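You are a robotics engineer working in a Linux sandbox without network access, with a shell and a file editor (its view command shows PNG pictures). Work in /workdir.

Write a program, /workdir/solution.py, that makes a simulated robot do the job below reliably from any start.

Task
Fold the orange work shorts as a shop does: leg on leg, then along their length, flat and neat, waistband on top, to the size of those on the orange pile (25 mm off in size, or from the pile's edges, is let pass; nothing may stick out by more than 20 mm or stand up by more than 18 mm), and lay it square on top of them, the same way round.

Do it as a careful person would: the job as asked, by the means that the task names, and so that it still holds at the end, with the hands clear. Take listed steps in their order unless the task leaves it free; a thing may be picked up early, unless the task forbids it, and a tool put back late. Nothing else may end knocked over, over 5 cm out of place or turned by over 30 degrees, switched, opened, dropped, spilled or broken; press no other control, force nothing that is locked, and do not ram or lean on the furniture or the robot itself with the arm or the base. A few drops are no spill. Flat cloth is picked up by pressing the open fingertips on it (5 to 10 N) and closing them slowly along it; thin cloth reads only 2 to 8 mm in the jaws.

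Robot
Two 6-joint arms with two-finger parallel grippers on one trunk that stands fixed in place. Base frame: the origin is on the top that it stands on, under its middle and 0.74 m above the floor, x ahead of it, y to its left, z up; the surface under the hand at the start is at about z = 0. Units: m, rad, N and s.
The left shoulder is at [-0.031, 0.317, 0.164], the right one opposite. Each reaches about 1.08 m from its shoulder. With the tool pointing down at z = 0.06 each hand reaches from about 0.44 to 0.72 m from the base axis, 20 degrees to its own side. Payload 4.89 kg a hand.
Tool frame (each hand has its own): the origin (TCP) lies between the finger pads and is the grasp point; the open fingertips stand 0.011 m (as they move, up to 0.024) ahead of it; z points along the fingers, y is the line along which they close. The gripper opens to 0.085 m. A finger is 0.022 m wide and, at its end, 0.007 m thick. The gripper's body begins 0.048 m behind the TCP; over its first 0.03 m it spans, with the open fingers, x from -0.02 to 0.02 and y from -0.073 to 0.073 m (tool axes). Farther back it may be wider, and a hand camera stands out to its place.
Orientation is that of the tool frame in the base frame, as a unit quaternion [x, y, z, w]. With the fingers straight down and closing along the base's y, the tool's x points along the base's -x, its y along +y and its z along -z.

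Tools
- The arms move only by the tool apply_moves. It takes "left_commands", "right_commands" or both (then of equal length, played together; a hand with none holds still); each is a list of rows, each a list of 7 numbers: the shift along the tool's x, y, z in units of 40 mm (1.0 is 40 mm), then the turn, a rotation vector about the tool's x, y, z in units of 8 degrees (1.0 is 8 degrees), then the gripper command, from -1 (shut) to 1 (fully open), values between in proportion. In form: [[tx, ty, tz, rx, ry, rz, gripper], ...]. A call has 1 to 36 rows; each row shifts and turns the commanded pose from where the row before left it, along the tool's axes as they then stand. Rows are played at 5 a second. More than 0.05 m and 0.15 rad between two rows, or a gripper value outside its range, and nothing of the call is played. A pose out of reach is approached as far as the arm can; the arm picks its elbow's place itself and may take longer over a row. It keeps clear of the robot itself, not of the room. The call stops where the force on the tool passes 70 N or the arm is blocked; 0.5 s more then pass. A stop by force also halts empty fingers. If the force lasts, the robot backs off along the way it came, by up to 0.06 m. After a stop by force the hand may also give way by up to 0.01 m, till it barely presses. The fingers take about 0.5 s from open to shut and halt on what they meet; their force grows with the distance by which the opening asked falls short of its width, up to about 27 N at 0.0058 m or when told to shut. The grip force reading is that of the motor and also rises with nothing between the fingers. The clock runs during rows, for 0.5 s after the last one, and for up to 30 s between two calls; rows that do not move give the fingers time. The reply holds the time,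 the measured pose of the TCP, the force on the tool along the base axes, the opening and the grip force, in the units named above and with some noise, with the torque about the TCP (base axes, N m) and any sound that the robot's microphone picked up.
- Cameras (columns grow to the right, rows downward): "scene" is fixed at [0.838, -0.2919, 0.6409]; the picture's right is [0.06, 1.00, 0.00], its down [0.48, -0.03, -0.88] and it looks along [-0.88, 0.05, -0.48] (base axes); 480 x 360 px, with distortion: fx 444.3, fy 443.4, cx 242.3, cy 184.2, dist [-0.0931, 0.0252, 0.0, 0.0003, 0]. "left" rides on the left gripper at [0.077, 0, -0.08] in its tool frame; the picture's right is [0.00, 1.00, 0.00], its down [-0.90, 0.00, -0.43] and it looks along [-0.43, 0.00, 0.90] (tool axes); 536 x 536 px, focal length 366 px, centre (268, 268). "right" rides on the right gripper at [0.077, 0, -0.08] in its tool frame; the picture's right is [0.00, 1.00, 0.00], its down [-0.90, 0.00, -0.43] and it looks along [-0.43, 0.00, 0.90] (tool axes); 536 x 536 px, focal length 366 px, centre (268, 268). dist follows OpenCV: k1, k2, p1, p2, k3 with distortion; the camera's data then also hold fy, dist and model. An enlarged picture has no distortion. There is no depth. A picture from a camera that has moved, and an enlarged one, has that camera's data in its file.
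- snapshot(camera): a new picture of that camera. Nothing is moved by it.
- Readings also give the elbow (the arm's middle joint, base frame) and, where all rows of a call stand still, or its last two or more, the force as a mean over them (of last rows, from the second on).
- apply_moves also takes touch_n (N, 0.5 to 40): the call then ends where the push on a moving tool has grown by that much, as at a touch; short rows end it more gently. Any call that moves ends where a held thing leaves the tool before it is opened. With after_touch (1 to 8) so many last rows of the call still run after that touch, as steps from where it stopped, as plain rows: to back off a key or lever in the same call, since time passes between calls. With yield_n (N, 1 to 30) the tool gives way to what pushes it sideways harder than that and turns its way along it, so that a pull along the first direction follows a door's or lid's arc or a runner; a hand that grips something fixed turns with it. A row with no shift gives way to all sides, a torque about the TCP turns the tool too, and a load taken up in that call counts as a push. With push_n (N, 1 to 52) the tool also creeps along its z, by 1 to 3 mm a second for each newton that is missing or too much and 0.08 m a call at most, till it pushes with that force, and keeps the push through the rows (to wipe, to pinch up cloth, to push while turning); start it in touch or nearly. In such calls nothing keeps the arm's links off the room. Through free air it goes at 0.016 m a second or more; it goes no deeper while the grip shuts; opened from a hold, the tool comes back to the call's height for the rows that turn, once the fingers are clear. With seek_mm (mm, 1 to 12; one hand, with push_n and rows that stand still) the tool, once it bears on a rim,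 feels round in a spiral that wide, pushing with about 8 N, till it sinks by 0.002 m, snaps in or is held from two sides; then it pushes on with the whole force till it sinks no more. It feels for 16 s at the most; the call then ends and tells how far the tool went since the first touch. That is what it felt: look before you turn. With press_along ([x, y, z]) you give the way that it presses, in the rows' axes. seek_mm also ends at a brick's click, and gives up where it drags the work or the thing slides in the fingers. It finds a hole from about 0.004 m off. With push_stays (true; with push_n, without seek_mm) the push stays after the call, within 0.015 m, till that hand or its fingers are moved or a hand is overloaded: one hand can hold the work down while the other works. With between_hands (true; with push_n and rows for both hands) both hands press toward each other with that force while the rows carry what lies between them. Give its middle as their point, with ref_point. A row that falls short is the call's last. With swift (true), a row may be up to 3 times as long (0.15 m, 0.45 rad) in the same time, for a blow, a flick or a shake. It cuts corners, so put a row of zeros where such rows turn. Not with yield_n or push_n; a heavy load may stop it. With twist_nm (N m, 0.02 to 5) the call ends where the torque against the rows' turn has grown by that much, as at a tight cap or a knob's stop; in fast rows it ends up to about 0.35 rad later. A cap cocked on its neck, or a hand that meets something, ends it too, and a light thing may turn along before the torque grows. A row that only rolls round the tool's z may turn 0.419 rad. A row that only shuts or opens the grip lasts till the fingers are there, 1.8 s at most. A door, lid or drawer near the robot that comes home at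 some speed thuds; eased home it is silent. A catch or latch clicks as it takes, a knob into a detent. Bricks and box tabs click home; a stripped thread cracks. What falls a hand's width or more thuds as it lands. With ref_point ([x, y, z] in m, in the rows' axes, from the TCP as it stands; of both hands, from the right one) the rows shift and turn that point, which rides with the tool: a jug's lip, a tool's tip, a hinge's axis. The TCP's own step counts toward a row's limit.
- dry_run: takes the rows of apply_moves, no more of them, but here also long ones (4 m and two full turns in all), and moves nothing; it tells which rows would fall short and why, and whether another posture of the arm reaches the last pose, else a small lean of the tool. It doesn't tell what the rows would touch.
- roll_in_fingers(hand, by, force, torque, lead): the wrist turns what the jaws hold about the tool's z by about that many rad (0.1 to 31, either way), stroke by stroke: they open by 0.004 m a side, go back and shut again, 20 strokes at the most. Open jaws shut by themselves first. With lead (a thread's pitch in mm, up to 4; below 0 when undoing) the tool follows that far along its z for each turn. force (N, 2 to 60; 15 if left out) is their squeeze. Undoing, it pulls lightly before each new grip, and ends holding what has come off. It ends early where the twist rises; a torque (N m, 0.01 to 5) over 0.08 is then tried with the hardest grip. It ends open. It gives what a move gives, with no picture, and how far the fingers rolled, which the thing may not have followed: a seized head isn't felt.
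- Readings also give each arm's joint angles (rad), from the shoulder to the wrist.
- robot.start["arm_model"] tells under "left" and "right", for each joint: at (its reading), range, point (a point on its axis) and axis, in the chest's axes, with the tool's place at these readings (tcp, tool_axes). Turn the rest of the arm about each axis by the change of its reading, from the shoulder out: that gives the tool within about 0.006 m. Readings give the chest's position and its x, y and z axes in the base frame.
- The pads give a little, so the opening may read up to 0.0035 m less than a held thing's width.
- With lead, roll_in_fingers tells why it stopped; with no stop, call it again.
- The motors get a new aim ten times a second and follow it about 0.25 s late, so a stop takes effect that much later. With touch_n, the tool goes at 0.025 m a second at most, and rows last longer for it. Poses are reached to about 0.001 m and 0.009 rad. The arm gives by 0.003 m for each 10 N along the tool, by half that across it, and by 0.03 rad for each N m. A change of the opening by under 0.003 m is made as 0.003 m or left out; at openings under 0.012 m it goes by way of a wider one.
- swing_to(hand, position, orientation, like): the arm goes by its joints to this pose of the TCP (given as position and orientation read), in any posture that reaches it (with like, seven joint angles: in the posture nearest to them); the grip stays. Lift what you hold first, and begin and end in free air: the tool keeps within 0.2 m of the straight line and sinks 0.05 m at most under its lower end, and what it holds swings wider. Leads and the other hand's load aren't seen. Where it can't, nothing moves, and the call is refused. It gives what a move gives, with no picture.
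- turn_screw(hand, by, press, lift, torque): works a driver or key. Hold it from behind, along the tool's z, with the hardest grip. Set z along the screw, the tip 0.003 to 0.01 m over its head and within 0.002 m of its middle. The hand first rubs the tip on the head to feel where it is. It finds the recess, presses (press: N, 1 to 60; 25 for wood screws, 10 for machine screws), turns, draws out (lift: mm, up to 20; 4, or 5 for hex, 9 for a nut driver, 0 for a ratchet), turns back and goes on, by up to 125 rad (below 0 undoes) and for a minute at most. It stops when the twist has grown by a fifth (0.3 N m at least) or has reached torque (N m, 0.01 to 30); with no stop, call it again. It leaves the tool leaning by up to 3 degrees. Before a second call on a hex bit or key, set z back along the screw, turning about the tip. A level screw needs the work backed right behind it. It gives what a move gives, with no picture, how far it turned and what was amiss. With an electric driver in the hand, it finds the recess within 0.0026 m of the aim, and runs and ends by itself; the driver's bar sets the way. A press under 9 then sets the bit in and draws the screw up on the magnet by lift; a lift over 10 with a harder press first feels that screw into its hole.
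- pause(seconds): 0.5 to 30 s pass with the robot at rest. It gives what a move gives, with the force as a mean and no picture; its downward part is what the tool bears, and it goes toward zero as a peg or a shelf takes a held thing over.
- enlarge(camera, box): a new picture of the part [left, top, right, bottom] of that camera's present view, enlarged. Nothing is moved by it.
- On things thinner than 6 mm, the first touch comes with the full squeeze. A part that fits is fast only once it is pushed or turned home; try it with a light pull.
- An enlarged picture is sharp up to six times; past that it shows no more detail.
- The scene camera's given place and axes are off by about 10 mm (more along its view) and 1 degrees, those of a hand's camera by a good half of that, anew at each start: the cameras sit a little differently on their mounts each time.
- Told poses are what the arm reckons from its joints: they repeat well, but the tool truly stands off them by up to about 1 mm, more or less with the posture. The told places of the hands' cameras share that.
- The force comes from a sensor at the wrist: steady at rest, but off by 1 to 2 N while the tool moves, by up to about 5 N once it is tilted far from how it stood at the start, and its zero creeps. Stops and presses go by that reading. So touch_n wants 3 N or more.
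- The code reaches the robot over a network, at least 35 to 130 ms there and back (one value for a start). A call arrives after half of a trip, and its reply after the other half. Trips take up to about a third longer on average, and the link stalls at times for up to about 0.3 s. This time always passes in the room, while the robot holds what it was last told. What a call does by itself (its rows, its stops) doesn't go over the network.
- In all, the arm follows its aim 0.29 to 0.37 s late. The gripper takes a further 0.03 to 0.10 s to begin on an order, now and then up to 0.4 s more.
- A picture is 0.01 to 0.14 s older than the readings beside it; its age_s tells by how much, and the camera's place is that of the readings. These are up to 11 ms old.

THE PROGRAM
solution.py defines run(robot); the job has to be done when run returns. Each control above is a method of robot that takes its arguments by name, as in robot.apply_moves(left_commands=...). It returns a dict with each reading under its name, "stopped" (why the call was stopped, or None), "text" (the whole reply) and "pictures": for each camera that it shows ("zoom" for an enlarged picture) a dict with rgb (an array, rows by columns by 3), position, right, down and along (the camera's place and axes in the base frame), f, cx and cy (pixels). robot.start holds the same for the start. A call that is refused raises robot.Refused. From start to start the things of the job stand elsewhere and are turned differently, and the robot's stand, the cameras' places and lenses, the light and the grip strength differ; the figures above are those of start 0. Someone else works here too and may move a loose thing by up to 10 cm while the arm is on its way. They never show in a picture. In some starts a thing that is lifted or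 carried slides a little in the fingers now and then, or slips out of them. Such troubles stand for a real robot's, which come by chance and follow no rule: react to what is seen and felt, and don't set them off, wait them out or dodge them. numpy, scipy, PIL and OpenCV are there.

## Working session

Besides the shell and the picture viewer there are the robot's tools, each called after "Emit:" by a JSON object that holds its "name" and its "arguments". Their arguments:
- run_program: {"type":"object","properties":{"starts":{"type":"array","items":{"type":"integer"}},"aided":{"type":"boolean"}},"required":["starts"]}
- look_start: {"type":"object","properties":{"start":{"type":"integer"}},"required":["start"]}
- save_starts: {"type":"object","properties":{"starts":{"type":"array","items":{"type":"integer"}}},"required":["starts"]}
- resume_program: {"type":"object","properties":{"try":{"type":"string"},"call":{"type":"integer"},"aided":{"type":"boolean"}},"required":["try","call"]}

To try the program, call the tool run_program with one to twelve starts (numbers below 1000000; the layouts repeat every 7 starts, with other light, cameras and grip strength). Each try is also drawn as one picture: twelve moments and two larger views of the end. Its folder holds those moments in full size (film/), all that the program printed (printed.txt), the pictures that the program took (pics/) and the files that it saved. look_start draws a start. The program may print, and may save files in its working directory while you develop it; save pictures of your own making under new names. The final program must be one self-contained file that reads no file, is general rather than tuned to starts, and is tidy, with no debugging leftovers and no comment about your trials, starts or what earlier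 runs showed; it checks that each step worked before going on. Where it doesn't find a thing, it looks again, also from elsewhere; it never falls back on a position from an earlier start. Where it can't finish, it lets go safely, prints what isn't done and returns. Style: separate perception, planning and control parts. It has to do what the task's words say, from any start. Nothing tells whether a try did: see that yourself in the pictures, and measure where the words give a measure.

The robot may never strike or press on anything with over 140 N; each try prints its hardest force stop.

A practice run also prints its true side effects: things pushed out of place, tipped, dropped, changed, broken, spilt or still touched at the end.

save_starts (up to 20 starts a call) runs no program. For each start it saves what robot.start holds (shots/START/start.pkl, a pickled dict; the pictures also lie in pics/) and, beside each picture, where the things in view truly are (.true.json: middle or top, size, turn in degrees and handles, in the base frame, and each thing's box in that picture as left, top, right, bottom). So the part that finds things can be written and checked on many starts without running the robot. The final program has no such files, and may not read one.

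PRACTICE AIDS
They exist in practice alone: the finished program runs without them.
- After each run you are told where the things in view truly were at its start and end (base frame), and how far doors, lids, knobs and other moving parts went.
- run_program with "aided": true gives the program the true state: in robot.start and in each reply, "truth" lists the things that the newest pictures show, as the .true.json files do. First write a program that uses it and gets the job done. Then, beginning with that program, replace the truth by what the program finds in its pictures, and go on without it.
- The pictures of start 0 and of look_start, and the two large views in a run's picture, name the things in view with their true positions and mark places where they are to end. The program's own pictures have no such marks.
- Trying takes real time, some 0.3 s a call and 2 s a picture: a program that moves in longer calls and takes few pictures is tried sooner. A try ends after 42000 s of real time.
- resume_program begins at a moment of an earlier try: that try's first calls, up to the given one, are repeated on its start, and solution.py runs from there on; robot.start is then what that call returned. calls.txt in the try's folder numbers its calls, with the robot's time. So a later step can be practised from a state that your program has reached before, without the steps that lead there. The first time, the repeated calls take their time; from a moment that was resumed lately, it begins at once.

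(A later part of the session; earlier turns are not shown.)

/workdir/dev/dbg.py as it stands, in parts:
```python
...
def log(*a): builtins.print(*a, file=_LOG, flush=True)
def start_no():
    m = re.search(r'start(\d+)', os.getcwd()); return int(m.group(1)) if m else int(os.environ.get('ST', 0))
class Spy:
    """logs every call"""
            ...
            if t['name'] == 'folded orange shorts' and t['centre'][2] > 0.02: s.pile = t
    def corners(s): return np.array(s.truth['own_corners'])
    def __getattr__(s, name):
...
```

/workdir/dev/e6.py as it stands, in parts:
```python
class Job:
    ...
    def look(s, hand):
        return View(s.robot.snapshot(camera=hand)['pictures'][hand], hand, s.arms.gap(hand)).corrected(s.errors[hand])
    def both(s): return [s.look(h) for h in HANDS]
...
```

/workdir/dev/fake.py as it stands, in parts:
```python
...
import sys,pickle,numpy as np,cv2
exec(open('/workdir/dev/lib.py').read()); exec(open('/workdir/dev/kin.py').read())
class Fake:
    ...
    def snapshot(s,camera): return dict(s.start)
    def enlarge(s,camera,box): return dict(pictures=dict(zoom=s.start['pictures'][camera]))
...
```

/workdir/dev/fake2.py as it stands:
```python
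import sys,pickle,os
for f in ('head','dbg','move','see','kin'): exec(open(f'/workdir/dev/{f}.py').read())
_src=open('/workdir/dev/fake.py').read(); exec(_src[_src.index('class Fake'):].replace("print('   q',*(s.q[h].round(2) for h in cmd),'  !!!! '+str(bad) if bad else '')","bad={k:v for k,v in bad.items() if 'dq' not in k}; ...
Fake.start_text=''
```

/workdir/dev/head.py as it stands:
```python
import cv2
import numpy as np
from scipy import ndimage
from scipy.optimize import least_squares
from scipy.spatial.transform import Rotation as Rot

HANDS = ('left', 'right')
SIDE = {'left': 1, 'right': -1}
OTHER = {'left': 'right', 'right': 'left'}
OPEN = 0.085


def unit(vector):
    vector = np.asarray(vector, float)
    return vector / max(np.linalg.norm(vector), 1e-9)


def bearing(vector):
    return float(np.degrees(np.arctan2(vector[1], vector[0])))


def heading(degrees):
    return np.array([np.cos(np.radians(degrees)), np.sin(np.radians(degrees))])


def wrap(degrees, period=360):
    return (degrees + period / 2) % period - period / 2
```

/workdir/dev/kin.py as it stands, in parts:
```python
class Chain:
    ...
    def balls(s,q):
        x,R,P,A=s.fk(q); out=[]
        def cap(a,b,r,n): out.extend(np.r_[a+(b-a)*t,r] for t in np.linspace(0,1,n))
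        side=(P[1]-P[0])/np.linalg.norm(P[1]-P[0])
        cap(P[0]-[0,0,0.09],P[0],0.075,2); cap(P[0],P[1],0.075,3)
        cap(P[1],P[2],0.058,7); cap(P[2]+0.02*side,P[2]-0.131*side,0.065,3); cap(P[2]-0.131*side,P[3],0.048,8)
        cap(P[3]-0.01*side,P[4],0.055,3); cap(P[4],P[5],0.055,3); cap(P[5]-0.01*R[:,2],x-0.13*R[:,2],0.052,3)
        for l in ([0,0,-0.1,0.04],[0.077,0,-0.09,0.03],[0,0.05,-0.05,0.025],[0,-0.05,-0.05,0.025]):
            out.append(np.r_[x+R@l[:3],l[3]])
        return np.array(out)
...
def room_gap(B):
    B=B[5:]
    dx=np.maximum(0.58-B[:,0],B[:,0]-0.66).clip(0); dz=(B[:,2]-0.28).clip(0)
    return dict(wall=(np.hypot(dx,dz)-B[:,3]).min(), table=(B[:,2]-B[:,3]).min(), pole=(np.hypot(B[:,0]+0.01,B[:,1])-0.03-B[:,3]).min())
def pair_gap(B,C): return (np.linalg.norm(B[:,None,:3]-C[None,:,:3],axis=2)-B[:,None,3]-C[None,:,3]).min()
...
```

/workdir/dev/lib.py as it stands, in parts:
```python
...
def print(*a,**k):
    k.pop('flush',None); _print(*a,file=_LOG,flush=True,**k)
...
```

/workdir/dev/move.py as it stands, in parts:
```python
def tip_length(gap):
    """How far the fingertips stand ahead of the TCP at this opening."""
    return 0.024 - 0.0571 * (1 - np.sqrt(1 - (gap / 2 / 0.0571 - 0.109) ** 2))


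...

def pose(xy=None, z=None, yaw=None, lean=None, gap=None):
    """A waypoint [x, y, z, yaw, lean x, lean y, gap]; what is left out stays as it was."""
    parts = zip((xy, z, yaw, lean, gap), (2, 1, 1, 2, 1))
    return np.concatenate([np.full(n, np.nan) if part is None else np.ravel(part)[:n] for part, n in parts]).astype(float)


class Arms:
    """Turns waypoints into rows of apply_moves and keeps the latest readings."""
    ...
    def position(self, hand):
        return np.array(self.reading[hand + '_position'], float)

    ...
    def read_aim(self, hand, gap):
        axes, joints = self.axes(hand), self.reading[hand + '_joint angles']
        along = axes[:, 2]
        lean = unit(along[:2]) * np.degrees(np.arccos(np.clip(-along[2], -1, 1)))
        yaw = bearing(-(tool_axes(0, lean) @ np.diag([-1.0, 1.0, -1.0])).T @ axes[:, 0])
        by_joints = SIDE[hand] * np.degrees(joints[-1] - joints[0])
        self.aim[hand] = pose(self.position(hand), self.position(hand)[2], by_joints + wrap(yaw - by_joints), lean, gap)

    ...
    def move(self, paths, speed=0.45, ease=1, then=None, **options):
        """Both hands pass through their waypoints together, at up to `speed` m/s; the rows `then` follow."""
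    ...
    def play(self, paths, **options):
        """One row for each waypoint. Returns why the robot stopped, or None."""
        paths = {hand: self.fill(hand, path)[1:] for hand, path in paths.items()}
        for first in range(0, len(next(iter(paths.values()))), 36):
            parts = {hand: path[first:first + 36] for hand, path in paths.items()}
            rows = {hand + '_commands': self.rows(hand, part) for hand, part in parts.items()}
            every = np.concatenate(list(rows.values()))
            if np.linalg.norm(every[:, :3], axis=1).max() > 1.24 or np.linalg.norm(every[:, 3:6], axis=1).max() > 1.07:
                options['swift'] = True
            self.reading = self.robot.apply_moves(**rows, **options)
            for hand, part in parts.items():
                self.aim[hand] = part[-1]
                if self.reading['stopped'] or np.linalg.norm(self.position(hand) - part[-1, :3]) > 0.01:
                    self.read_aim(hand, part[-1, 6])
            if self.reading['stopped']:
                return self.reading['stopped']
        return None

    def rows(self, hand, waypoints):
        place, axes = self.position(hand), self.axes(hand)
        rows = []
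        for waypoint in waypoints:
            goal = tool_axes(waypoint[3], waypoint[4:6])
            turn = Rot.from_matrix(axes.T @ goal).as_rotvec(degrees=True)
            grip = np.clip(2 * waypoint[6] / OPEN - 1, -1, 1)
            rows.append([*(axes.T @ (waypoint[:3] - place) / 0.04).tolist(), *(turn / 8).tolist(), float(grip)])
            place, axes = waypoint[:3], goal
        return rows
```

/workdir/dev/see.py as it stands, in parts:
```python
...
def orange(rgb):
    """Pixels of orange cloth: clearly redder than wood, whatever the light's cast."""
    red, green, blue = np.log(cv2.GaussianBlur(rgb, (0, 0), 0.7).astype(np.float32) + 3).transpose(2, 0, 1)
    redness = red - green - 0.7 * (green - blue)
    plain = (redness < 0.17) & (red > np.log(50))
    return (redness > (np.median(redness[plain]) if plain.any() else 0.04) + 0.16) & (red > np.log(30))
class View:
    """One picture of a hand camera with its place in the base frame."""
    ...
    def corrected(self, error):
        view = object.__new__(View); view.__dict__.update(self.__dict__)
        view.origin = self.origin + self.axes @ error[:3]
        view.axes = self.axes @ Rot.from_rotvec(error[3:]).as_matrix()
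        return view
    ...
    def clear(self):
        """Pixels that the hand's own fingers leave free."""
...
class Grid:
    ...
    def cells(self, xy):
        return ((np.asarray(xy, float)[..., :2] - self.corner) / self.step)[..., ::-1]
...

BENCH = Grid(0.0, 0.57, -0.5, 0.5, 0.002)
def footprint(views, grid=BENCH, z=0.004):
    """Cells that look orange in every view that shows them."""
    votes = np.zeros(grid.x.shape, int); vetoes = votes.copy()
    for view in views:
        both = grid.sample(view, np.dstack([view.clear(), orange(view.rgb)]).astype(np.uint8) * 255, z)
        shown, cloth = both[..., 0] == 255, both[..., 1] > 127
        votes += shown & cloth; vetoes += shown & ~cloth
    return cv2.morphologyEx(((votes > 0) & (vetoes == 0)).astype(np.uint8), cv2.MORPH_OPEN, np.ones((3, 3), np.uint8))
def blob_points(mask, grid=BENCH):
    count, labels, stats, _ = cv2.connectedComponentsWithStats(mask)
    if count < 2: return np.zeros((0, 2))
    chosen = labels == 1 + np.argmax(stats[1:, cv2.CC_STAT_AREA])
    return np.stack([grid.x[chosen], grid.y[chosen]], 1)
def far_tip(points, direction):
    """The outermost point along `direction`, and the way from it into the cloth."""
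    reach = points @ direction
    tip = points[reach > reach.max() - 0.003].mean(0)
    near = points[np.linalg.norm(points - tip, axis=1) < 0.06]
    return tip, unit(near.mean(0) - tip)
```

View /workdir/pics/a.png

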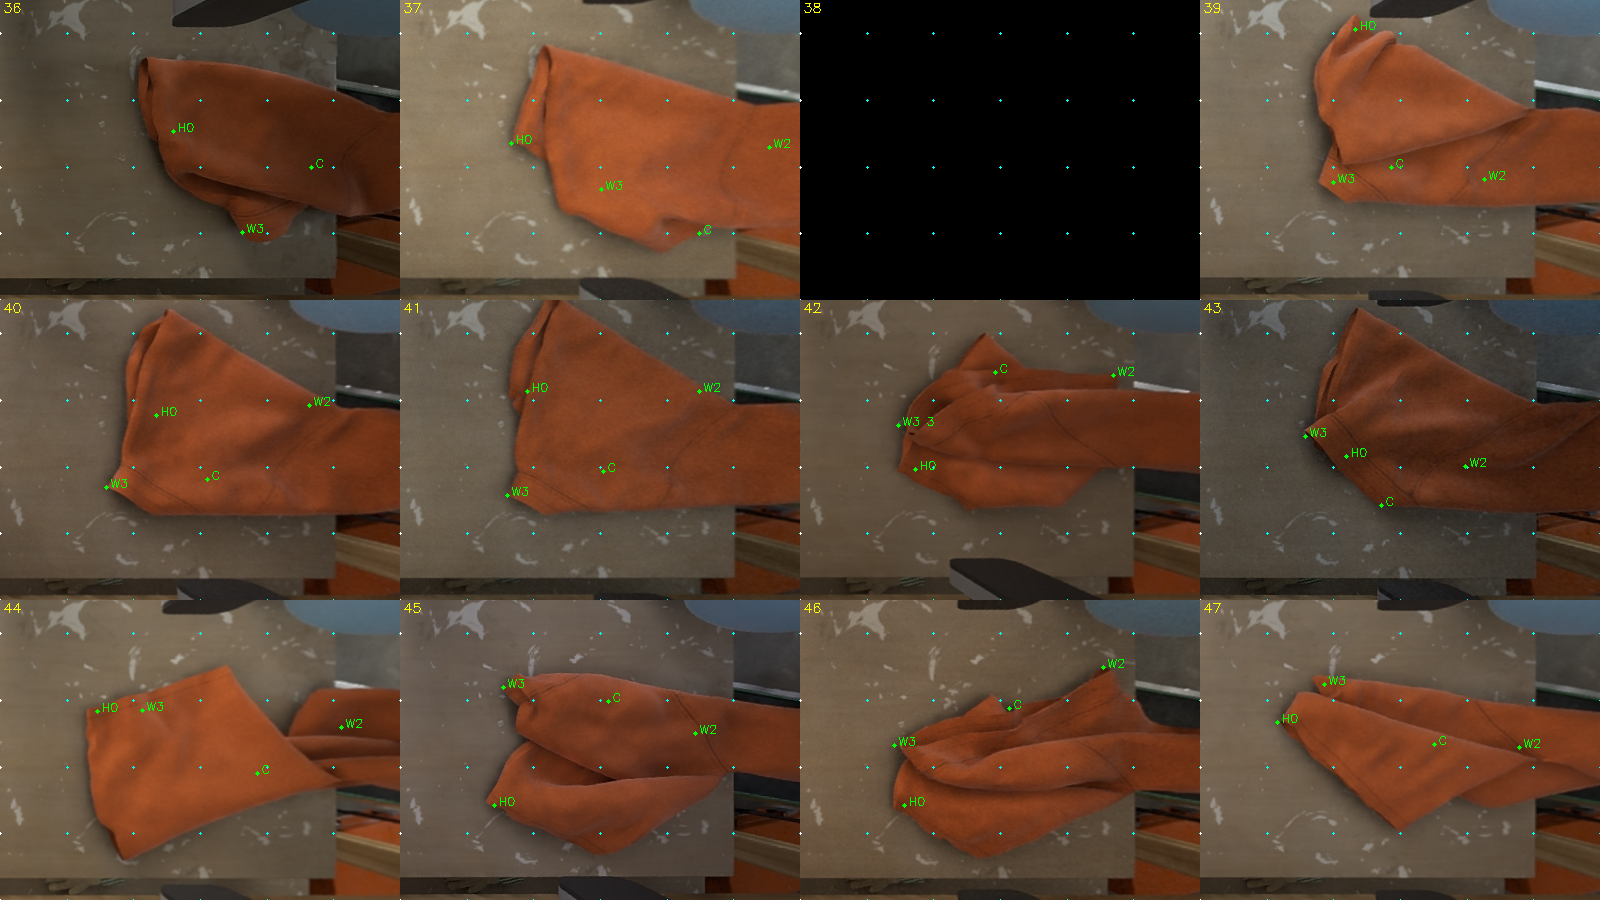

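```bash
cd /workdir; mkdir -p dev/old; cp dev/move.py dev/job.py dev/old/
python3 - <<'E'
import re
s=open('dev/move.py').read()
s=s.replace('''def pose(xy=None''','''def tip_offset(axes, gap):
    """From the TCP to the middle between the fingertips, at the height of their lowest edge."""
    return tip_length(gap) * axes[:, 2] - [0, 0, 0.011 * abs(axes[2, 0]) + gap / 2 * abs(axes[2, 1])]


def pose(xy=None''').replace('"""A waypoint [x','"""A waypoint of the fingertips [x')
s=s.replace('''        self.aim[hand] = pose(self.position(hand), self.position(hand)[2], by_joints''','''        tip = self.position(hand) + tip_offset(axes, gap)
        self.aim[hand] = pose(tip, tip[2], by_joints''')
s=s.replace('''                if self.reading['stopped'] or np.linalg.norm(self.position(hand) - part[-1, :3]) > 0.01:
''','''                tip = self.position(hand) + tip_offset(self.axes(hand), part[-1, 6])
                if self.reading['stopped'] or np.linalg.norm(tip - part[-1, :3]) > 0.01:
''')
s=s.replace('''            rows.append([*(axes.T @ (waypoint[:3] - place) / 0.04).tolist(), *(turn / 8).tolist(), float(grip)])
            place, axes = waypoint[:3], goal''','''            tcp = waypoint[:3] - tip_offset(goal, waypoint[6])
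            rows.append([*(axes.T @ (tcp - place) / 0.04).tolist(), *(turn / 8).tolist(), float(grip)])
            place, axes = tcp, goal''')
open('dev/move.py','w').write(s)
s=open('dev/kin.py').read()
s=s.replace("pole=(np.hypot(B[:,0]+0.01,B[:,1])-0.03-B[:,3]).min())","pole=(np.hypot(B[:,0],B[:,1])-0.018-B[:,3]).min(), bracket=(np.linalg.norm((np.abs(B[:,:3]-[-0.02,0,0.06])-[0.098,0.03,0.045]).clip(0),axis=1)-B[:,3]).min())")
s=s.replace("[0,0,-0.1,0.04],","[0,0,-0.1,0.04],[0,0,-0.055,0.025],[0,0,-0.01,0.013],").replace("table=(B[:,2]-B[:,3]).min()","table=(B[:,2]-B[:,3]).min()+0.012")
open('dev/kin.py','w').write(s)
s=open('dev/see.py').read().replace("BENCH = Grid(0.0, 0.57","BENCH = Grid(0.0, 0.6"); open('dev/see.py','w').write(s)
E
cat > dev/job.py <<'E'
REST = {h: [pose()] for h in HANDS}
class Job:
    def __init__(s, robot):
        s.robot = robot; s.arms = Arms(robot); s.errors = {h: np.zeros(6) for h in HANDS}
    def look(s, hand):
        return View(s.robot.snapshot(camera=hand)['pictures'][hand], hand, s.arms.gap(hand)).corrected(s.errors[hand])
    def both(s): return [s.look(h) for h in HANDS]
    def zooms(s, view, size=170):
        m = cv2.morphologyEx((orange(view.rgb) & (view.clear() > 0)).astype(np.uint8), cv2.MORPH_OPEN, np.ones((5, 5), np.uint8)); m[400:] = 0
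        n, l, st, _ = cv2.connectedComponentsWithStats(m)
        if n < 2: return
        k = 1 + np.argmax(st[1:, 4]); x, y, w, h = st[k, :4]; m = l == k
        for v in np.linspace(max(0, min(y - 5, 536 - size)), min(536 - size, max(0, y + h + 5 - size)), int(np.ceil((h + 10) / size))):
            for u in np.linspace(max(0, min(x - 5, 536 - size)), min(536 - size, max(0, x + w + 5 - size)), int(np.ceil((w + 10) / size))):
                if m[int(v):int(v) + size, int(u):int(u) + size].sum() > 300: s.robot.enlarge(camera=view.hand, box=[int(u), int(v), int(u) + size, int(v) + size])
    def survey(s):
        a = s.arms; views = []
        a.move({h: pose(z=0.41, gap=OPEN) for h in HANDS}, ease=0)
        a.move({'left': pose((0.35, 0.2), 0.29, 40), 'right': pose((0.25, -0.62), 0.47, -90)}, 0.6, then=REST); views += s.both()
        a.move({'left': pose((0.33, 0.22), 0.24, -20), 'right': pose((0.36, -0.3), 0.26, 0)}, 0.6, then=REST); views += s.both()
        a.move({h: pose((0.33, 0.22 * SIDE[h]), 0.49, -90 * SIDE[h]) for h in HANDS}, 0.6, then=REST); views += s.both()
        s.errors = mount_errors(views); log('calib', mount_errors.info[0]); pickle.dump(s.errors, open('errors.pkl', 'wb'))
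    def pinch(s, spots, gap=0.07, z=0.0, via=None, lean=None):
        a = s.arms; rows = {}
        for h, (xy, yaw) in spots.items():
            rows[h] = [pose(z=z + d) for d in (0.03, 0.01, 0, 0)]
            rows[h] += [pose(xy + 0.0015 * k * heading(yaw), gap=g) for g, k in zip(np.linspace(gap, 0, 5)[1:], (1, -1, 1, -1))] + [pose(xy)]
        if a.move({h: (via or {}).get(h, []) + [pose(xy, 0.062 + z, yaw, (lean or {}).get(h, (0, 0)), gap)] for h, (xy, yaw) in spots.items()}, 0.5, then=rows): return False
        return all(a.gap(h) > 0.001 for h in spots)
    def release_rows(s, z=0.004, gap=0.045):
        return [pose(z=z + 0.004), pose(z=z, gap=gap / 2), pose(gap=gap), pose(), pose(z=z + 0.03), pose(z=z + 0.07)]
    def overview(s, zoom=False, label='', y=0.0, x=0.35, via=None):
        s.arms.move({h: (via or {}).get(h, []) + [pose((x, y + 0.15 * SIDE[h]), 0.45, -90 * SIDE[h], (0, 0), OPEN)] for h in HANDS}, 0.6, then=REST)
        log('OVER', label); views = s.both()
        if zoom:
            for v in views: s.zooms(v)
        return views
    def tip(s, views, direction, y0=-0.45, x0=0.12):
        m = footprint(views); m[(BENCH.y < y0) | (BENCH.x < x0)] = 0
        tip, inward = far_tip(blob_points(m), np.array(direction, float))
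        C = s.robot.corners(); d = np.linalg.norm(C - np.r_[tip, 0], axis=1); i = int(np.argmin(d))
        log('TIP', tip, round(bearing(inward)), 'HHWW'[i] + str(i), round(d[i], 3))
        return tip, inward, i
    def stretch(s, most, force=5):
        a = s.arms; line = a.aim['left'][:3] - a.aim['right'][:3]; d = np.linalg.norm(line)
        a.move({h: pose(*np.split(a.aim[h][:3] + SIDE[h] * unit(line) * max(most - d, 0.002) / 2, [2])) for h in HANDS}, 0.12, ease=0, touch_n=force)
        d = np.linalg.norm(a.aim['left'][:3] - a.aim['right'][:3]); log('SPAN', round(d, 3)); return d
    def shake(s, hands, dx=0.04):
        a = s.arms
        a.play({h: [pose(a.aim[h][:2] + (k * dx, 0)) for k in (-1, -1, 0, 0, -1, -1, 0, 0, 0)] for h in hands})
    def scene(s, label): log('SCENE', label); s.robot.snapshot(camera='scene')
def yaw_near(yaw, hand): return -90 * SIDE[hand] + wrap(yaw + 90 * SIDE[hand])
def chain(*steps): return {h: [st[h] for st in steps] for h in steps[0]}
def pair(x, y, z, half, **kw): return {h: pose((x, y + SIDE[h] * half), z, **kw) for h in HANDS}
def left_of(v): return np.array([-v[1], v[0]])
def to_waistband(job, xy, z, yaw):
    a = job.arms
    if not job.pinch({'right': (np.array(xy), yaw)}, OPEN, z, {'right': [pose(xy, 0.28, yaw)]}): return
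    a.move({'right': [pose((0.26, -0.14), 0.28), pose((0.33, -0.03), 0.68, 90, (0, 25)), pose((0.35, -0.075), 0.56, lean=(0, 15)), pose((0.41, -0.56), 0.2, lean=(0, 0))],
            'left': [pose(), pose((0.36, 0.35), 0.41), pose(), pose((0.36, 0.0), 0.35)]}, 0.45, then=REST)
    tip, inward, i = job.tip([job.look('left')], (0, 1))
    if not job.pinch({'left': (tip + 0.025 * inward, yaw_near(bearing(inward), 'left'))}): return
    a.move({'right': [pose((0.43, -0.46), 0.14), pose(z=0.19, gap=OPEN), pose(z=0.34), pose((0.38, -0.35), 0.41), pose(), pose((0.36, 0.0), 0.35)],
            'left': [pose(), pose(), pose((0.34, -0.02), 0.28, -90), pose((0.32, 0.006), 0.73, lean=(0, -35)), pose((0.33, 0.07), 0.655, lean=(0, -25)), pose((0.38, 0.70), 0.236, lean=(0, 0))]}, 0.45, then=REST)
    tip, inward, i = job.tip([job.look('right')], (0, -1))
    H = job.robot.corners()[:2, :2]; H = H[np.argmin(H[:, 1])]
    if np.linalg.norm(H - tip) > 0.04: tip = H - 0.01 * inward
    if not job.pinch({'right': (tip + 0.025 * inward, yaw_near(bearing(inward), 'right'))}): return
    a.move({'left': [pose((0.40, 0.55), 0.43), pose((0.49, 0.305), 0.52, -90)], 'right': [pose((0.40, 0.02), 0.28), pose((0.49, -0.305), 0.52, 90)]}, 0.45, then=REST)
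    half = 0.307
    job.scene('HH')
    a.move(chain(pair(0.53, 0, 0.476, half), pair(0.52, 0, 0.406, half), pair(0.21, 0, 0.236, half), pair(0.17, 0, 0.176, 0.2)), 0.3,
           then={h: [pose(z=0.2, gap=OPEN), pose(z=0.22), pose(z=0.25)] for h in HANDS})
    return True
E
cat > dev/e8.py <<'E'
def waist(robot):
    C = robot.corners(); W = C[2:, :2]; W = W[np.argsort(-W[:, 1])]
    along = unit(W[1] - W[0]); inward = left_of(along); inward *= np.sign(inward @ (np.array(robot.truth['centre'][:2]) - W[0]))
    return W, along, inward
def spread(job):
    a = job.arms; robot = job.robot
    W, along, inward = waist(robot); log('WAIST', W.ravel(), np.linalg.norm(W[0] - W[1]))
    if np.linalg.norm(W[0] - W[1]) < 0.28: return
    spots = {h: (W[i] + SIDE[h] * along * 0.022 + 0.012 * inward, yaw_near(bearing(SIDE[h] * along), h)) for i, h in enumerate(HANDS)}
    if not job.pinch(spots, 0.05): return
    half = np.linalg.norm(W[0] - W[1]) / 2 - 0.022
    a.move(chain({h: pose(z=0.1) for h in HANDS}, {h: pose((0.45, SIDE[h] * half), 0.53, -90 * SIDE[h]) for h in HANDS}), 0.4)
    half = (job.stretch(0.39) - 0.008) / 2; job.shake(HANDS); job.scene('WW')
    end = {h: pose((0.11, SIDE[h] * half), 0.018, lean=(-8, 10 * SIDE[h])) for h in HANDS}
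    a.move(chain(pair(0.55, 0.0, 0.51, half), pair(0.555, 0, 0.455, half), pair(0.33, 0, 0.26, half), end), 0.3, then={h: job.release_rows() for h in HANDS})
    return True
def valley(job, views, k):
    a = job.arms; robot = job.robot
    W, along, v = waist(robot); mid = W.mean(0); P = blob_points(footprint(views)); u = -along
    def hems(P): return [far_tip(P, unit(v + s * u))[0] for s in (1, -1)]
    H = hems(P); log('FLAT W', W.ravel(), 'H', np.ravel(H), 'uv', [((p - mid) @ u, (p - mid) @ v) for p in H])
    if min(abs((p - mid) @ u) for p in H) < 0.2: return
    if k >= 4:
        spots = {h: H[i] - 0.045 * v - SIDE[h] * 0.04 * u for i, h in enumerate(HANDS)}
        need = {h: np.clip(0.305 - abs((H[i] - mid) @ u), 0, 0.05) for i, h in enumerate(HANDS)}
        a.move({h: pose(spots[h], 0.06, -90 * SIDE[h], (12, 0), 0.04) for h in HANDS}, 0.5,
               then={h: [pose(z=0.03), pose(z=0.01), pose(z=0.001), pose()] + [pose(spots[h] + SIDE[h] * u * need[h] * t) for t in (0.33, 0.66, 1, 1)] + [pose(z=0.03), pose(z=0.07)] for h in HANDS})
        H = hems(blob_points(footprint(job.overview(False, 'spread')))); log('SPREAD', [((p - mid) @ u, (p - mid) @ v) for p in H])
    gap = 0.05 if k % 2 else 0.04; bite = gap / 2 + 0.006
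    start = {'right': W[1] + 0.022 * v + 0.006 * u, 'left': H[1] - 0.03 * v + 0.01 * u}
    goal = {'right': W[0] + 0.022 * v - (bite - 0.005) * u, 'left': H[0] - 0.03 * v - (bite - 0.005) * u}
    lean = {'right': (-17, 0), 'left': (17, 0)}
    via = {'right': [pose((0.22, -0.2), 0.3, 150)], 'left': [pose((0.47, 0.1), 0.35, -20)]}
    if not job.pinch({'right': (start['right'], 180 + bearing(v)), 'left': (start['left'], bearing(v))}, gap, 0, via, lean): return
    paths = {}
    for h in HANDS:
        r = np.linalg.norm(goal[h] - start[h]) / 2
        paths[h] = [pose(start[h] + (goal[h] - start[h]) * (1 - np.cos(t)) / 2, 0.012 + 0.85 * r * np.sin(t)) for t in np.linspace(0, np.pi, 9)[1:]]
    a.move(paths, 0.25, then=REST); job.scene('folded')
    sweep = (k // 2) % 2
    a.play({h: [pose(z=0.01, gap=0.025), pose(gap=0.05), pose()] + ([pose(goal[h] + u * d) for d in (0.02, 0.04, 0.06)] if sweep else []) + [pose(z=0.04), pose(z=0.08)] for h in HANDS})
    return {'right': [pose((0.22, 0.1), 0.3)], 'left': [pose((0.47, 0.3), 0.3)]}
def mountain(job, views, k):
    a = job.arms; robot = job.robot
    W, along, v = waist(robot); mid = W.mean(0); P = blob_points(footprint(views)); u = -along
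    Q = np.c_[(P - mid) @ u, (P - mid) @ v]; band = Q[np.abs(Q[:, 1] - 0.44) < 0.006][:, 0]
    if not ((band > 0).any() and (band < 0).any()): return
    lo, hi = band[band < 0].max(), band[band > 0].min(); log('NOTCH', lo, hi)
    spot = mid + 0.44 * v + (lo + hi) / 2 * u; lean = {'right': (-22, 0), 'left': (17, 0)}
    via = {'right': [pose((0.22, -0.1), 0.3, 150)], 'left': [pose((0.47, 0.1), 0.35, -20)]}
    job.pinch({'left': (spot, bearing(v))}, OPEN, 0, via, lean)
    a.play({'left': [pose(z=0.006, gap=0.015), pose(z=0.03), pose(z=0.05, gap=0.07)]})
    if not job.pinch({'right': (mid + 0.025 * v, 180 + bearing(v)), 'left': (spot, bearing(v))}, 0.06, 0, {'right': via['right'], 'left': [pose()]}, lean): return
    half = 0.207
    def bar(x, z, angle, tilt=0): return {h: pose(np.array([x, 0]) + SIDE[h] * half * heading(angle), z, angle + (0 if h == 'left' else 180), SIDE[h] * tilt * heading(angle)) for h in HANDS}
    def bar(x, z, angle, tilt=0): return {h: pose(np.array([x, 0]) + SIDE[h] * half * heading(angle), z, (angle if h == 'left' else angle + 180), SIDE[h] * tilt * heading(angle)) for h in HANDS}
    a.move(chain(bar(0.33, 0.2, 0, 17), bar(0.33, 0.37, 0, 10), bar(0.3, 0.37, 30), bar(0.2, 0.35, 60), bar(0.2, 0.33, 70)), 0.3, then=REST); job.scene('mountain')
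    a.move(chain(bar(0.17, 0.28, 70), bar(0.33, 0.16, 70), bar(0.44, 0.016, 70)), 0.25, then={h: job.release_rows(0.006) for h in HANDS})
    return {h: [pose(z=0.3)] for h in HANDS}
def cross(job, views, flip):
    a = job.arms; robot = job.robot; C = robot.corners(); N = np.array(robot.truth['neck'][:2]); W = C[2:, :2].mean(0)
    u = unit(W - N); v = -left_of(u); P = blob_points(footprint(views, z=0.008)); Q = np.c_[(P - N) @ u, (P - N) @ v]
    near = Q[(Q[:, 1] > 0.03) & (Q[:, 1] < 0.25)]; rows = np.round(near[:, 1] / 0.02).astype(int)
    edge = np.array([(r * 0.02, near[rows == r, 0].min()) for r in np.unique(rows)]); slope = np.polyfit(edge[:, 0], edge[:, 1], 1)[0]
    v = unit(v + slope * u); u = left_of(v); Q = np.c_[(P - N) @ u, (P - N) @ v]
    band = Q[np.abs(Q[:, 1] - 0.265) < 0.01][:, 0]
    log('HALF dW', C[2] - C[3], 'dH', C[0] - C[1], 'CW', np.linalg.norm(W - N), 'size', np.ptp(Q, axis=0), 'band', band.min(), band.max(), 'top', robot.truth['top_z'])
    ends = [N + 0.272 * v + (band.min() + 0.03) * u, N + 0.272 * v + (band.max() - 0.03) * u]; half = np.linalg.norm(ends[1] - ends[0]) / 2
    if half < 0.08: return
    s = 1 if (ends[1] - ends[0]) @ (1, 1) > 0 else -1
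    angle = bearing(s * u); centre = np.mean(ends, 0)
    def bar(xy, z, angle): return {h: pose(np.array(xy) + SIDE[h] * half * heading(angle), z, angle - 180 if h == 'left' else angle) for h in HANDS}
    b = bar(centre, 0, angle)
    if not job.pinch({h: (b[h][:2], b[h][3]) for h in HANDS}, 0.06, 0.001): return
    turn = 20; legs = -s * left_of(heading(turn)); d = -legs if flip else legs; end = np.array([0.36, -0.05]) + 0.17 * d
    a.move(chain(bar(centre, 0.15, angle), bar(centre, 0.33, angle), bar(end - 0.3 * d, 0.33, turn)), 0.3, then=REST); job.scene('cross')
    a.move(chain(bar(end - 0.29 * d, 0.27, turn), bar(end - 0.14 * d, 0.16, turn), bar(end, 0.02, turn)), 0.25, then={h: job.release_rows(0.01, 0.06) for h in HANDS})
    return d, s * heading(turn)
def transfer(job, views, d, seam, variant):
    a = job.arms; robot = job.robot; pile = robot.pile
    P = blob_points(footprint(views, z=0.012)); U, D = P @ seam, P @ d
    log('PACKET', np.ptp(U), np.ptp(D), 'top', robot.truth['top_z'])
    E = heading(pile['yaw'] + 90); S = -left_of(E); PF = np.array(pile['centre'][:2]) - 0.135 * E - 0.154 * S
    u0 = 0.245 if variant == 3 else 0.135
    spot = (U.min() + u0) * seam + (D[np.abs(U - U.min() - u0) < 0.015].max() - 0.015) * d; goal = PF + u0 * S + 0.02 * E
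    a.move({'left': pose((0.36, 0.42), 0.35)}, 0.6)
    turn = wrap(bearing(S) - bearing(seam)); yaw = bearing(seam); yaw = -90 - turn + wrap(bearing(S) + 90)
    if yaw > 200 or yaw < -100: log('yaw', yaw)
    if not job.pinch({'right': (spot, yaw)}, 0.06, 0.002, {'right': [pose(z=0.3, yaw=yaw)]}): return
    if variant < 2:
        h = (0.10, 0.17)[variant]; L = (0.19, 0.14)[variant]; corner = goal + (0.42 - goal[0]) / E[0] * E; path = []
        axle = spot - 0.2 * d; way = unit(corner - axle); a0 = bearing(way); a1 = a0 + wrap(bearing(-E) - a0)
        def at(axle, angle, z, L): return pose(axle + L * heading(angle), z, yaw + wrap(angle - bearing(d)))
        path = [at(axle + 0.1 * way, a0, h, L), at(corner - 0.06 * way, a0, h, L)]
        path += [at(corner - 0.06 * way * (1 - t) ** 2 - 0.06 * E * t * t, a0 + (a1 - a0) * t, h + 0.02 * t, L) for t in (0.25, 0.5, 0.75, 1)]
        a.move({'right': path}, 0.25, then={'right': [pose()]}); job.scene('carry'); job.look('right')
        a.move({'right': [pose(goal + 0.5 * h * E, h + 0.02), pose(goal, 0.05)]}, 0.2, then={'right': job.release_rows(0.042, 0.06)})
    else:
        w, L = (E, 0.27) if variant == 2 else (unit(0.125 * E - 0.115 * S), 0.36)
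        back = -d if variant == 2 else unit(-0.125 * d - 0.115 * seam); tilt = 0 if variant == 2 else -35
        a.move({'right': [pose(spot + 0.1 * back, 0.15), pose(spot + 0.2 * back, L + 0.08, lean=tilt * seam), pose((0.42, -0.4), L + 0.1, yaw + turn / 2, tilt * heading(bearing(seam) + turn / 2)),
                          pose(goal + (L + 0.01) * w, L + 0.07, yaw + turn, tilt * S)]}, 0.3, then={'right': [pose()] * 2}); job.scene('carry'); job.look('left')
        a.move({'right': [pose(goal + L * w, L + 0.02), pose(goal + L / 2 * w, L / 2 + 0.06), pose(goal, 0.05, lean=(0, 0))]}, 0.2, then={'right': job.release_rows(0.042, 0.06)})
    a.move({'right': [pose(z=0.25), pose((0.2, -0.62), 0.47, -90, (0, 0), OPEN)]}, 0.5, then={'right': [pose()]}); log('OVER pile'); job.zooms(job.look('right')); job.scene('end')
    log('END', robot.truth)
def run(robot):
    robot = Spy(robot); job = Job(robot); a = job.arms; k = start_no() % 12
    job.survey()
    if not to_waistband(job, (0.16, -0.13), 0.003, 90): return
    job.overview(False, 'HH')
    if not spread(job): return
    views = job.overview(True, 'flat', x=0.32, via={h: [pose((0.2, 0.17 * SIDE[h]), 0.25)] for h in HANDS})
    via = (valley if k < 9 else mountain)(job, views, k)
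    if not via: return
    views = job.overview(True, 'half', 0.1 if k < 9 else 0, via=via)
    variant = k % 4 if k < 8 else 2 + k % 2
    got = cross(job, views, variant >= 2)
    if not got: return
    views = job.overview(True, 'packet', -0.05, via={h: [pose(z=0.3)] for h in HANDS})
    transfer(job, views, *got, variant)
E
cat > /tmp/t.py <<'E'
exec(open('/workdir/dev/fake2.py').read()); exec(open('/workdir/dev/job.py').read()); exec(open('/workdir/dev/e8.py').read())
K=int(os.environ.get('ST',0))
r=Fake(0); r.state['text']=''; r.state['stopped']=None
for h in HANDS: r.start['pictures'].setdefault(h,r.start['pictures']['scene'])
mount_errors=lambda v:{h:np.zeros(6) for h in HANDS}; mount_errors.info=[0]
pickle.dump=lambda *a:0
tips=iter([((0.42,-0.18),(0,-1),0),((0.42,0.14),(0,1),3)])
Job.tip=lambda s,*a,**k:[np.array(v) if i<2 else v for i,v in enumerate(next(tips))]
Job.zooms=lambda *a:0
_st=Job.stretch; Job.stretch=lambda s,most,force=5:_st(s,most-0.05)
HALF=np.array([(0,0),(0.19,0),(0.19,0.04),(0.25,0.15),(0.285,0.48),(0.033,0.48),(0,0.28)])
def fill(*polys):
    m=np.zeros(BENCH.x.shape,np.uint8)
    for p in polys: cv2.fillPoly(m,[BENCH.cells(p).round().astype(np.int32)],1)
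    return m
M=[None]; footprint=lambda *a,**k:M[0]
_ov=Job.overview
def ov(s,z=False,label='',*a,**kw):
    T=s.robot.truth
    def put(o,v,u,both):
        o,v,u=map(np.array,(o,v,u)); f=lambda q,sg=1:o+np.outer(q[:,0]*sg,u)+np.outer(q[:,1],v)
        A,B=f(HALF),f(HALF,-1 if both else 1); M[0]=fill(A,B)
        T['own_corners']=np.c_[[A[4],B[4],B[1],A[1]],np.zeros(4)].tolist(); T['neck']=[*o,0]; T['centre']=[*(o+0.25*v),0]
    if label=='HH': put((0.46,0),(-1,0),(0,1),True)
    if label=='flat': put((0.09,0),(1,0),(0,1),True)
    if label=='half':
        if K%12<9: put((0.09,0),(1,0),(0,1),False)
        else: put(np.array([0.46,0])-0.232*heading(70),heading(70),heading(160),False)
    if label=='packet':
        A=s.arms.aim; c=(A['left'][:2]+A['right'][:2])/2; t=unit(A['left'][:2]-A['right'][:2]); n=left_of(t)*np.sign(left_of(t)@(np.array([0.36,-0.05])-c))
        M[0]=fill(np.array([c-0.14*t-0.02*n,c+0.14*t-0.02*n,c+0.14*t+0.25*n,c-0.14*t+0.25*n]))
    return _ov(s,z,label,*a,**kw)
Job.overview=ov
def keep(s,r):
    if s.truth is None: s.truth=dict(centre=[0.3,0,0],neck=[0.47,0,0],own_corners=[[0.42,0.14,0]]*4,top_z=0); s.pile=dict(centre=eval(os.environ.get('P','[0.207,-0.688]')),yaw=float(os.environ.get('Y',-84)))
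Spy.keep=keep
run(r)
E
ST=4 python3 /tmp/t.py 2>&1 | cut -c1-200 | grep -v snap
```

```text
[1] t=0.9 (2 rows 0.9s, real 0) | l [ 0.386 -0.046  0.421] F[0.0, 0.0, 0.0] g85.0 | r [ 0.38  -0.477  0.422] F[0.0, 0.0, 0.0] g85.0  
[2] t=2.8 (7 rows 1.9s, real 0) | l [0.35  0.2   0.301] F[0.0, 0.0, 0.0] g85.0 | r [ 0.25  -0.62   0.481] F[0.0, 0.0, 0.0] g85.0  
[5] t=4.7 (7 rows 4.7s, real 0) | l [0.33  0.22  0.251] F[0.0, 0.0, 0.0] g85.0 | r [ 0.36  -0.3    0.271] F[0.0, 0.0, 0.0] g85.0  
[8] t=6.6 (7 rows 6.6s, real 0) | l [0.33  0.22  0.501] F[0.0, 0.0, 0.0] g85.0 | r [ 0.33  -0.22   0.501] F[0.0, 0.0, 0.0] g85.0  
calib 0
[11] t=10.1 (15 rows 10.1s, real 0) | l [0.33  0.22  0.501] F[0.0, 0.0, 0.0] g85.0 | r [ 0.16  -0.13   0.027] F[0.0, 0.0, 0.0] g3.0  
[12] t=14.4 (19 rows 4.3s, real 0) | l [ 0.36  -0.     0.361] F[0.0, 0.0, 0.0] g85.0 | r [ 0.41  -0.56   0.224] F[0.0, 0.0, 0.0] g3.0  
[14] t=17.7 (14 rows 17.7s, real 0) | l [ 0.42  -0.205  0.024] F[0.0, 0.0, 0.0] g3.0 | r [ 0.41  -0.56   0.224] F[0.0, 0.0, 0.0] g3.0  
[15] t=22.8 (23 rows 5.1s, real 0) | l [0.38 0.7  0.26] F[0.0, 0.0, 0.0] g3.0 | r [ 0.36  -0.     0.361] F[0.0, 0.0, 0.0] g85.0  
[17] t=26.1 (14 rows 26.1s, real 0) | l [0.38 0.7  0.26] F[0.0, 0.0, 0.0] g3.0 | r [0.42  0.165 0.024] F[0.0, 0.0, 0.0] g3.0  
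[18] t=28.8 (11 rows 2.7s, real 0) | l [0.49  0.305 0.544] F[0.0, 0.0, 0.0] g3.0 | r [ 0.49  -0.305  0.544] F[0.0, 0.0, 0.0] g3.0  
SCENE HH
[20] t=32.3 (15 rows 32.3s, real 0) | l [0.17  0.2   0.261] F[0.0, 0.0, 0.0] g85.0 | r [ 0.17  -0.2    0.261] F[0.0, 0.0, 0.0] g85.0  
[21] t=33.8 (5 rows 1.5s, real 0) | l [0.35  0.15  0.461] F[0.0, 0.0, 0.0] g85.0 | r [ 0.35  -0.15   0.461] F[0.0, 0.0, 0.0] g85.0  
OVER HH
WAIST [ 0.46  0.19  0.46 -0.19] 0.38
[24] t=37.3 (15 rows 37.3s, real 0) | l [0.448 0.168 0.024] F[0.0, 0.0, 0.0] g3.0 | r [ 0.448 -0.168  0.024] F[0.0, 0.0, 0.0] g3.0  
[25] t=39.4 (8 rows 2.1s, real 0) | l [0.45  0.168 0.554] F[0.0, 0.0, 0.0] g3.0 | r [ 0.45  -0.168  0.554] F[0.0, 0.0, 0.0] g3.0  
[26] t=40.1 (1 rows 0.7s, real 0) | l [0.45  0.17  0.554] F[0.0, 0.0, 0.0] g3.0 | r [ 0.45  -0.17   0.554] F[0.0, 0.0, 0.0] g3.0  
SPAN 0.34
[27] t=42.4 (9 rows 2.3s, real 0) | l [0.45  0.17  0.554] F[0.0, 0.0, 0.0] g3.0 | r [ 0.45  -0.17   0.554] F[0.0, 0.0, 0.0] g3.0  
SCENE WW
[29] t=47.1 (21 rows 47.1s, real 0) | l [0.113 0.162 0.1  ] F[0.0, 0.0, 0.0] g45.0 | r [ 0.113 -0.162  0.1  ] F[0.0, 0.0, 0.0] g45.0  
[30] t=48.8 (6 rows 1.7s, real 0) | l [0.32  0.15  0.461] F[0.0, 0.0, 0.0] g85.0 | r [ 0.32  -0.15   0.461] F[0.0, 0.0, 0.0] g85.0  
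OVER flat
FLAT W [ 0.09  0.19  0.09 -0.19] H [ 0.569  0.283  0.569 -0.283] uv [(np.float64(0.28266666666666734), np.float64(0.4786666666666668)), (np.float64(-0.28266666666666646), np.float64(0.4786666666666668
  !!!! {'l.wall': (-0.003, 5), 'r.wall': (-0.003, 5)}
[33] t=52.5 (16 rows 52.5s, real 0) | l [0.519 0.265 0.096] F[0.0, 0.0, 0.0] g40.0 | r [ 0.519 -0.265  0.096] F[0.0, 0.0, 0.0] g40.0  
  !!!! {'l.wall': (0.017, 0), 'r.wall': (0.017, 0)}
[34] t=54.2 (6 rows 1.7s, real 0) | l [0.35  0.15  0.461] F[0.0, 0.0, 0.0] g85.0 | r [ 0.35  -0.15   0.461] F[0.0, 0.0, 0.0] g85.0  
OVER spread
SPREAD [(np.float64(0.28266666666666734), np.float64(0.4786666666666668)), (np.float64(-0.28266666666666646), np.float64(0.4786666666666668))]
[37] t=58.5 (19 rows 58.5s, real 0) | l [ 0.532 -0.273  0.026] F[0.0, 0.0, 0.0] g3.0 | r [ 0.119 -0.184  0.026] F[0.0, 0.0, 0.0] g3.0  
  !!!! {'pair': (0.019, 14)}
[38] t=62.6 (18 rows 4.1s, real 0) | l [0.532 0.262 0.038] F[0.0, 0.0, 0.0] g3.0 | r [0.119 0.169 0.038] F[0.0, 0.0, 0.0] g3.0  
SCENE folded
  !!!! {'pair': (0.004, 4)}
[40] t=64.1 (5 rows 64.1s, real 0) | l [0.533 0.262 0.103] F[0.0, 0.0, 0.0] g50.0 | r [0.118 0.169 0.103] F[0.0, 0.0, 0.0] g50.0  
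[41] t=66.4 (9 rows 2.3s, real 0) | l [0.35  0.25  0.461] F[0.0, 0.0, 0.0] g85.0 | r [ 0.35  -0.05   0.461] F[0.0, 0.0, 0.0] g85.0  
OVER half
HALF dW [0. 0. 0.] dH [0. 0. 0.] CW 0.19 size [0.284 0.48 ] band 4.440892098500624e-16 0.2620000000000007 top 0
[44] t=69.7 (14 rows 69.7s, real 0) | l [0.362 0.232 0.025] F[0.0, 0.0, 0.0] g3.0 | r [0.362 0.03  0.025] F[0.0, 0.0, 0.0] g3.0  
[45] t=73.0 (14 rows 3.3s, real 0) | l [0.41  0.107 0.353] F[0.0, 0.0, 0.0] g3.0 | r [0.221 0.037 0.354] F[0.0, 0.0, 0.0] g3.0  
SCENE cross
  !!!! {'l.wall': (-0.03, 9)}
[47] t=76.7 (16 rows 76.7s, real 0) | l [ 0.513 -0.175  0.099] F[0.0, 0.0, 0.0] g60.0 | r [ 0.323 -0.244  0.099] F[0.0, 0.0, 0.0] g60.0  
  !!!! {'l.wall': (-0.03, 0)}
[48] t=78.8 (8 rows 2.1s, real 0) | l [0.35  0.1   0.461] F[0.0, 0.0, 0.0] g85.0 | r [ 0.35  -0.2    0.461] F[0.0, 0.0, 0.0] g85.0  
OVER packet
PACKET 0.28115454313390076 0.2724763490935265 top 0
[51] t=80.1 (4 rows 80.1s, real 0) | l [0.36  0.42  0.361] F[0.0, 0.0, 0.0] g85.0 | r [ 0.35  -0.2    0.461] F[0.0, 0.0, 0.0] g85.0  
[52] t=83.8 (16 rows 3.7s, real 0) | l [0.36  0.42  0.361] F[0.0, 0.0, 0.0] g85.0 | r [ 0.415 -0.216  0.026] F[0.0, 0.0, 0.0] g3.0  
[53] t=89.1 (24 rows 5.3s, real 0) | l [0.36  0.42  0.361] F[0.0, 0.0, 0.0] g85.0 | r [ 0.171 -0.673  0.144] F[0.0, 0.0, 0.0] g3.0  
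SCENE carry
[56] t=91.6 (10 rows 91.6s, real 0) | l [0.36  0.42  0.361] F[0.0, 0.0, 0.0] g85.0 | r [ 0.091 -0.681  0.131] F[0.0, 0.0, 0.0] g60.0  
[57] t=93.3 (6 rows 1.7s, real 0) | l [0.36  0.42  0.361] F[0.0, 0.0, 0.0] g85.0 | r [ 0.2   -0.62   0.481] F[0.0, 0.0, 0.0] g85.0  
OVER pile
SCENE end
END {'centre': [np.float64(0.33999999999999997), np.float64(0.0), 0], 'neck': [np.float64(0.09), np.float64(0.0), 0], 'own_corners': [[0.57, 0.285, 0.0], [0.57, 0.285, 0.0], [0.09, 0.19, 0.0], [0.09, 
```

```bash
cd /workdir; python3 - <<'E'
s=open('dev/fake2.py').read()
s+='''
_pg=pair_gap
def who(B,C):
    D=np.linalg.norm(B[:,None,:3]-C[None,:,:3],axis=2)-B[:,None,3]-C[None,:,3]; i,j=np.unravel_index(D.argmin(),D.shape); return i,j,B[i].round(2),C[j].round(2),D.min().round(3)
def pair_gap(B,C):
    g=_pg(B,C)
    if g<0.02 and len(B)==len(C) and os.environ.get('WHO'): print('   who',*who(B,C))
    return g
'''
open('dev/fake2.py','w').write(s)
E
WHO=1 ST=2 python3 /tmp/t.py 2>&1 | cut -c1-200 | grep -E 'who|!!!'
```

```text
   who 4 37 [0.05 0.28 0.16 0.08] [0.13 0.21 0.13 0.02] 0.019
  !!!! {'pair': (0.019, 14)}
   who 4 28 [0.06 0.28 0.16 0.08] [0.16 0.19 0.17 0.06] 0.007
   who 4 28 [0.07 0.28 0.16 0.08] [0.16 0.21 0.17 0.06] -0.011
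   who 4 28 [0.07 0.28 0.16 0.08] [0.16 0.23 0.17 0.06] -0.028
   who 4 31 [0.07 0.28 0.16 0.08] [0.16 0.23 0.19 0.05] -0.025
   who 4 37 [0.07 0.28 0.16 0.08] [0.13 0.28 0.15 0.02] -0.038
  !!!! {'pair': (-0.038, 7)}
   who 4 37 [0.07 0.28 0.16 0.08] [0.15 0.25 0.2  0.02] -0.007
  !!!! {'pair': (-0.007, 0)}
```

```bash
cd /workdir; cat > dev/p1.py <<'E'
def dry(job, paths):
    a = job.arms; n = 8
    rows = {}
    for h, goal in paths.items():
        full = a.fill(h, goal); pts = np.concatenate([np.linspace(p, q, n + 1)[1:] for p, q in zip(full, full[1:])])
        rows[h + '_commands'] = a.rows(h, pts)
    r = job.robot.dry_run(**rows); return r['text'].split('\n')[0][:260]
def run(robot):
    robot = Spy(robot); job = Job(robot); a = job.arms
    a.move({h: pose(z=0.41, gap=OPEN) for h in HANDS}, ease=0)
    a.move({'left': pose((0.47, 0.2), 0.35, 0), 'right': pose((0.25, -0.2), 0.35, 150)}, 0.6)
    a.move({'left': pose((0.52, 0.1), 0.28, 0, (17, 0), 0), 'right': pose((0.14, 0.02), 0.2, 180, (-20, 0), 0)}, 0.5)
    for x in (0.11, 0.14):
      for ll in (0, 15):
        for rl in ((-17, 0), (-25, 0), (-17, 15)):
            for y in (0.13, 0.16, 0.19, 0.22):
                log(x, ll, rl, y, dry(job, {'left': pose((0.535, y + 0.09), 0.01, lean=(17, ll), gap=0.05), 'right': pose((x, y), 0.01, lean=rl, gap=0.05)}))
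E
cat dev/head.py dev/dbg.py dev/move.py dev/see.py dev/job.py dev/p1.py > solution.py
```

```text
(no output)
```

Emit:
{"name": "run_program", "arguments": {"starts": [0], "aided": true}}

```text
start 0: the program ran to its end; ended at 9 s after 51 calls; force stops 0; side effects: none; picture: runs/012_start0/film.png
truly, at the start (base frame, m): orange work shorts middle [0.077, -0.173, 0.03], its own corners (two of the hem, then the upper outer ends) [[0.02, -0.175, 0.001], [0.109, -0.068, 0.002], [0.053, -0.143, 0.029], [0.187, -0.122, 0.002]], the middle of its top edge [0.156, -0.108, 0.002], 22% lying open; folded orange shorts middle [0.207, -0.688, 0.024], turned -84.0 degrees; folded orange shorts middle [0.19, -0.699, 0.008], turned -86.0 degrees
truly, at the end (base frame, m): orange work shorts middle [0.077, -0.173, 0.03], its own corners (two of the hem, then the upper outer ends) [[0.02, -0.175, 0.001], [0.109, -0.068, 0.002], [0.053, -0.143, 0.029], [0.187, -0.122, 0.002]], the middle of its top edge [0.156, -0.108, 0.002], 22% lying open
```

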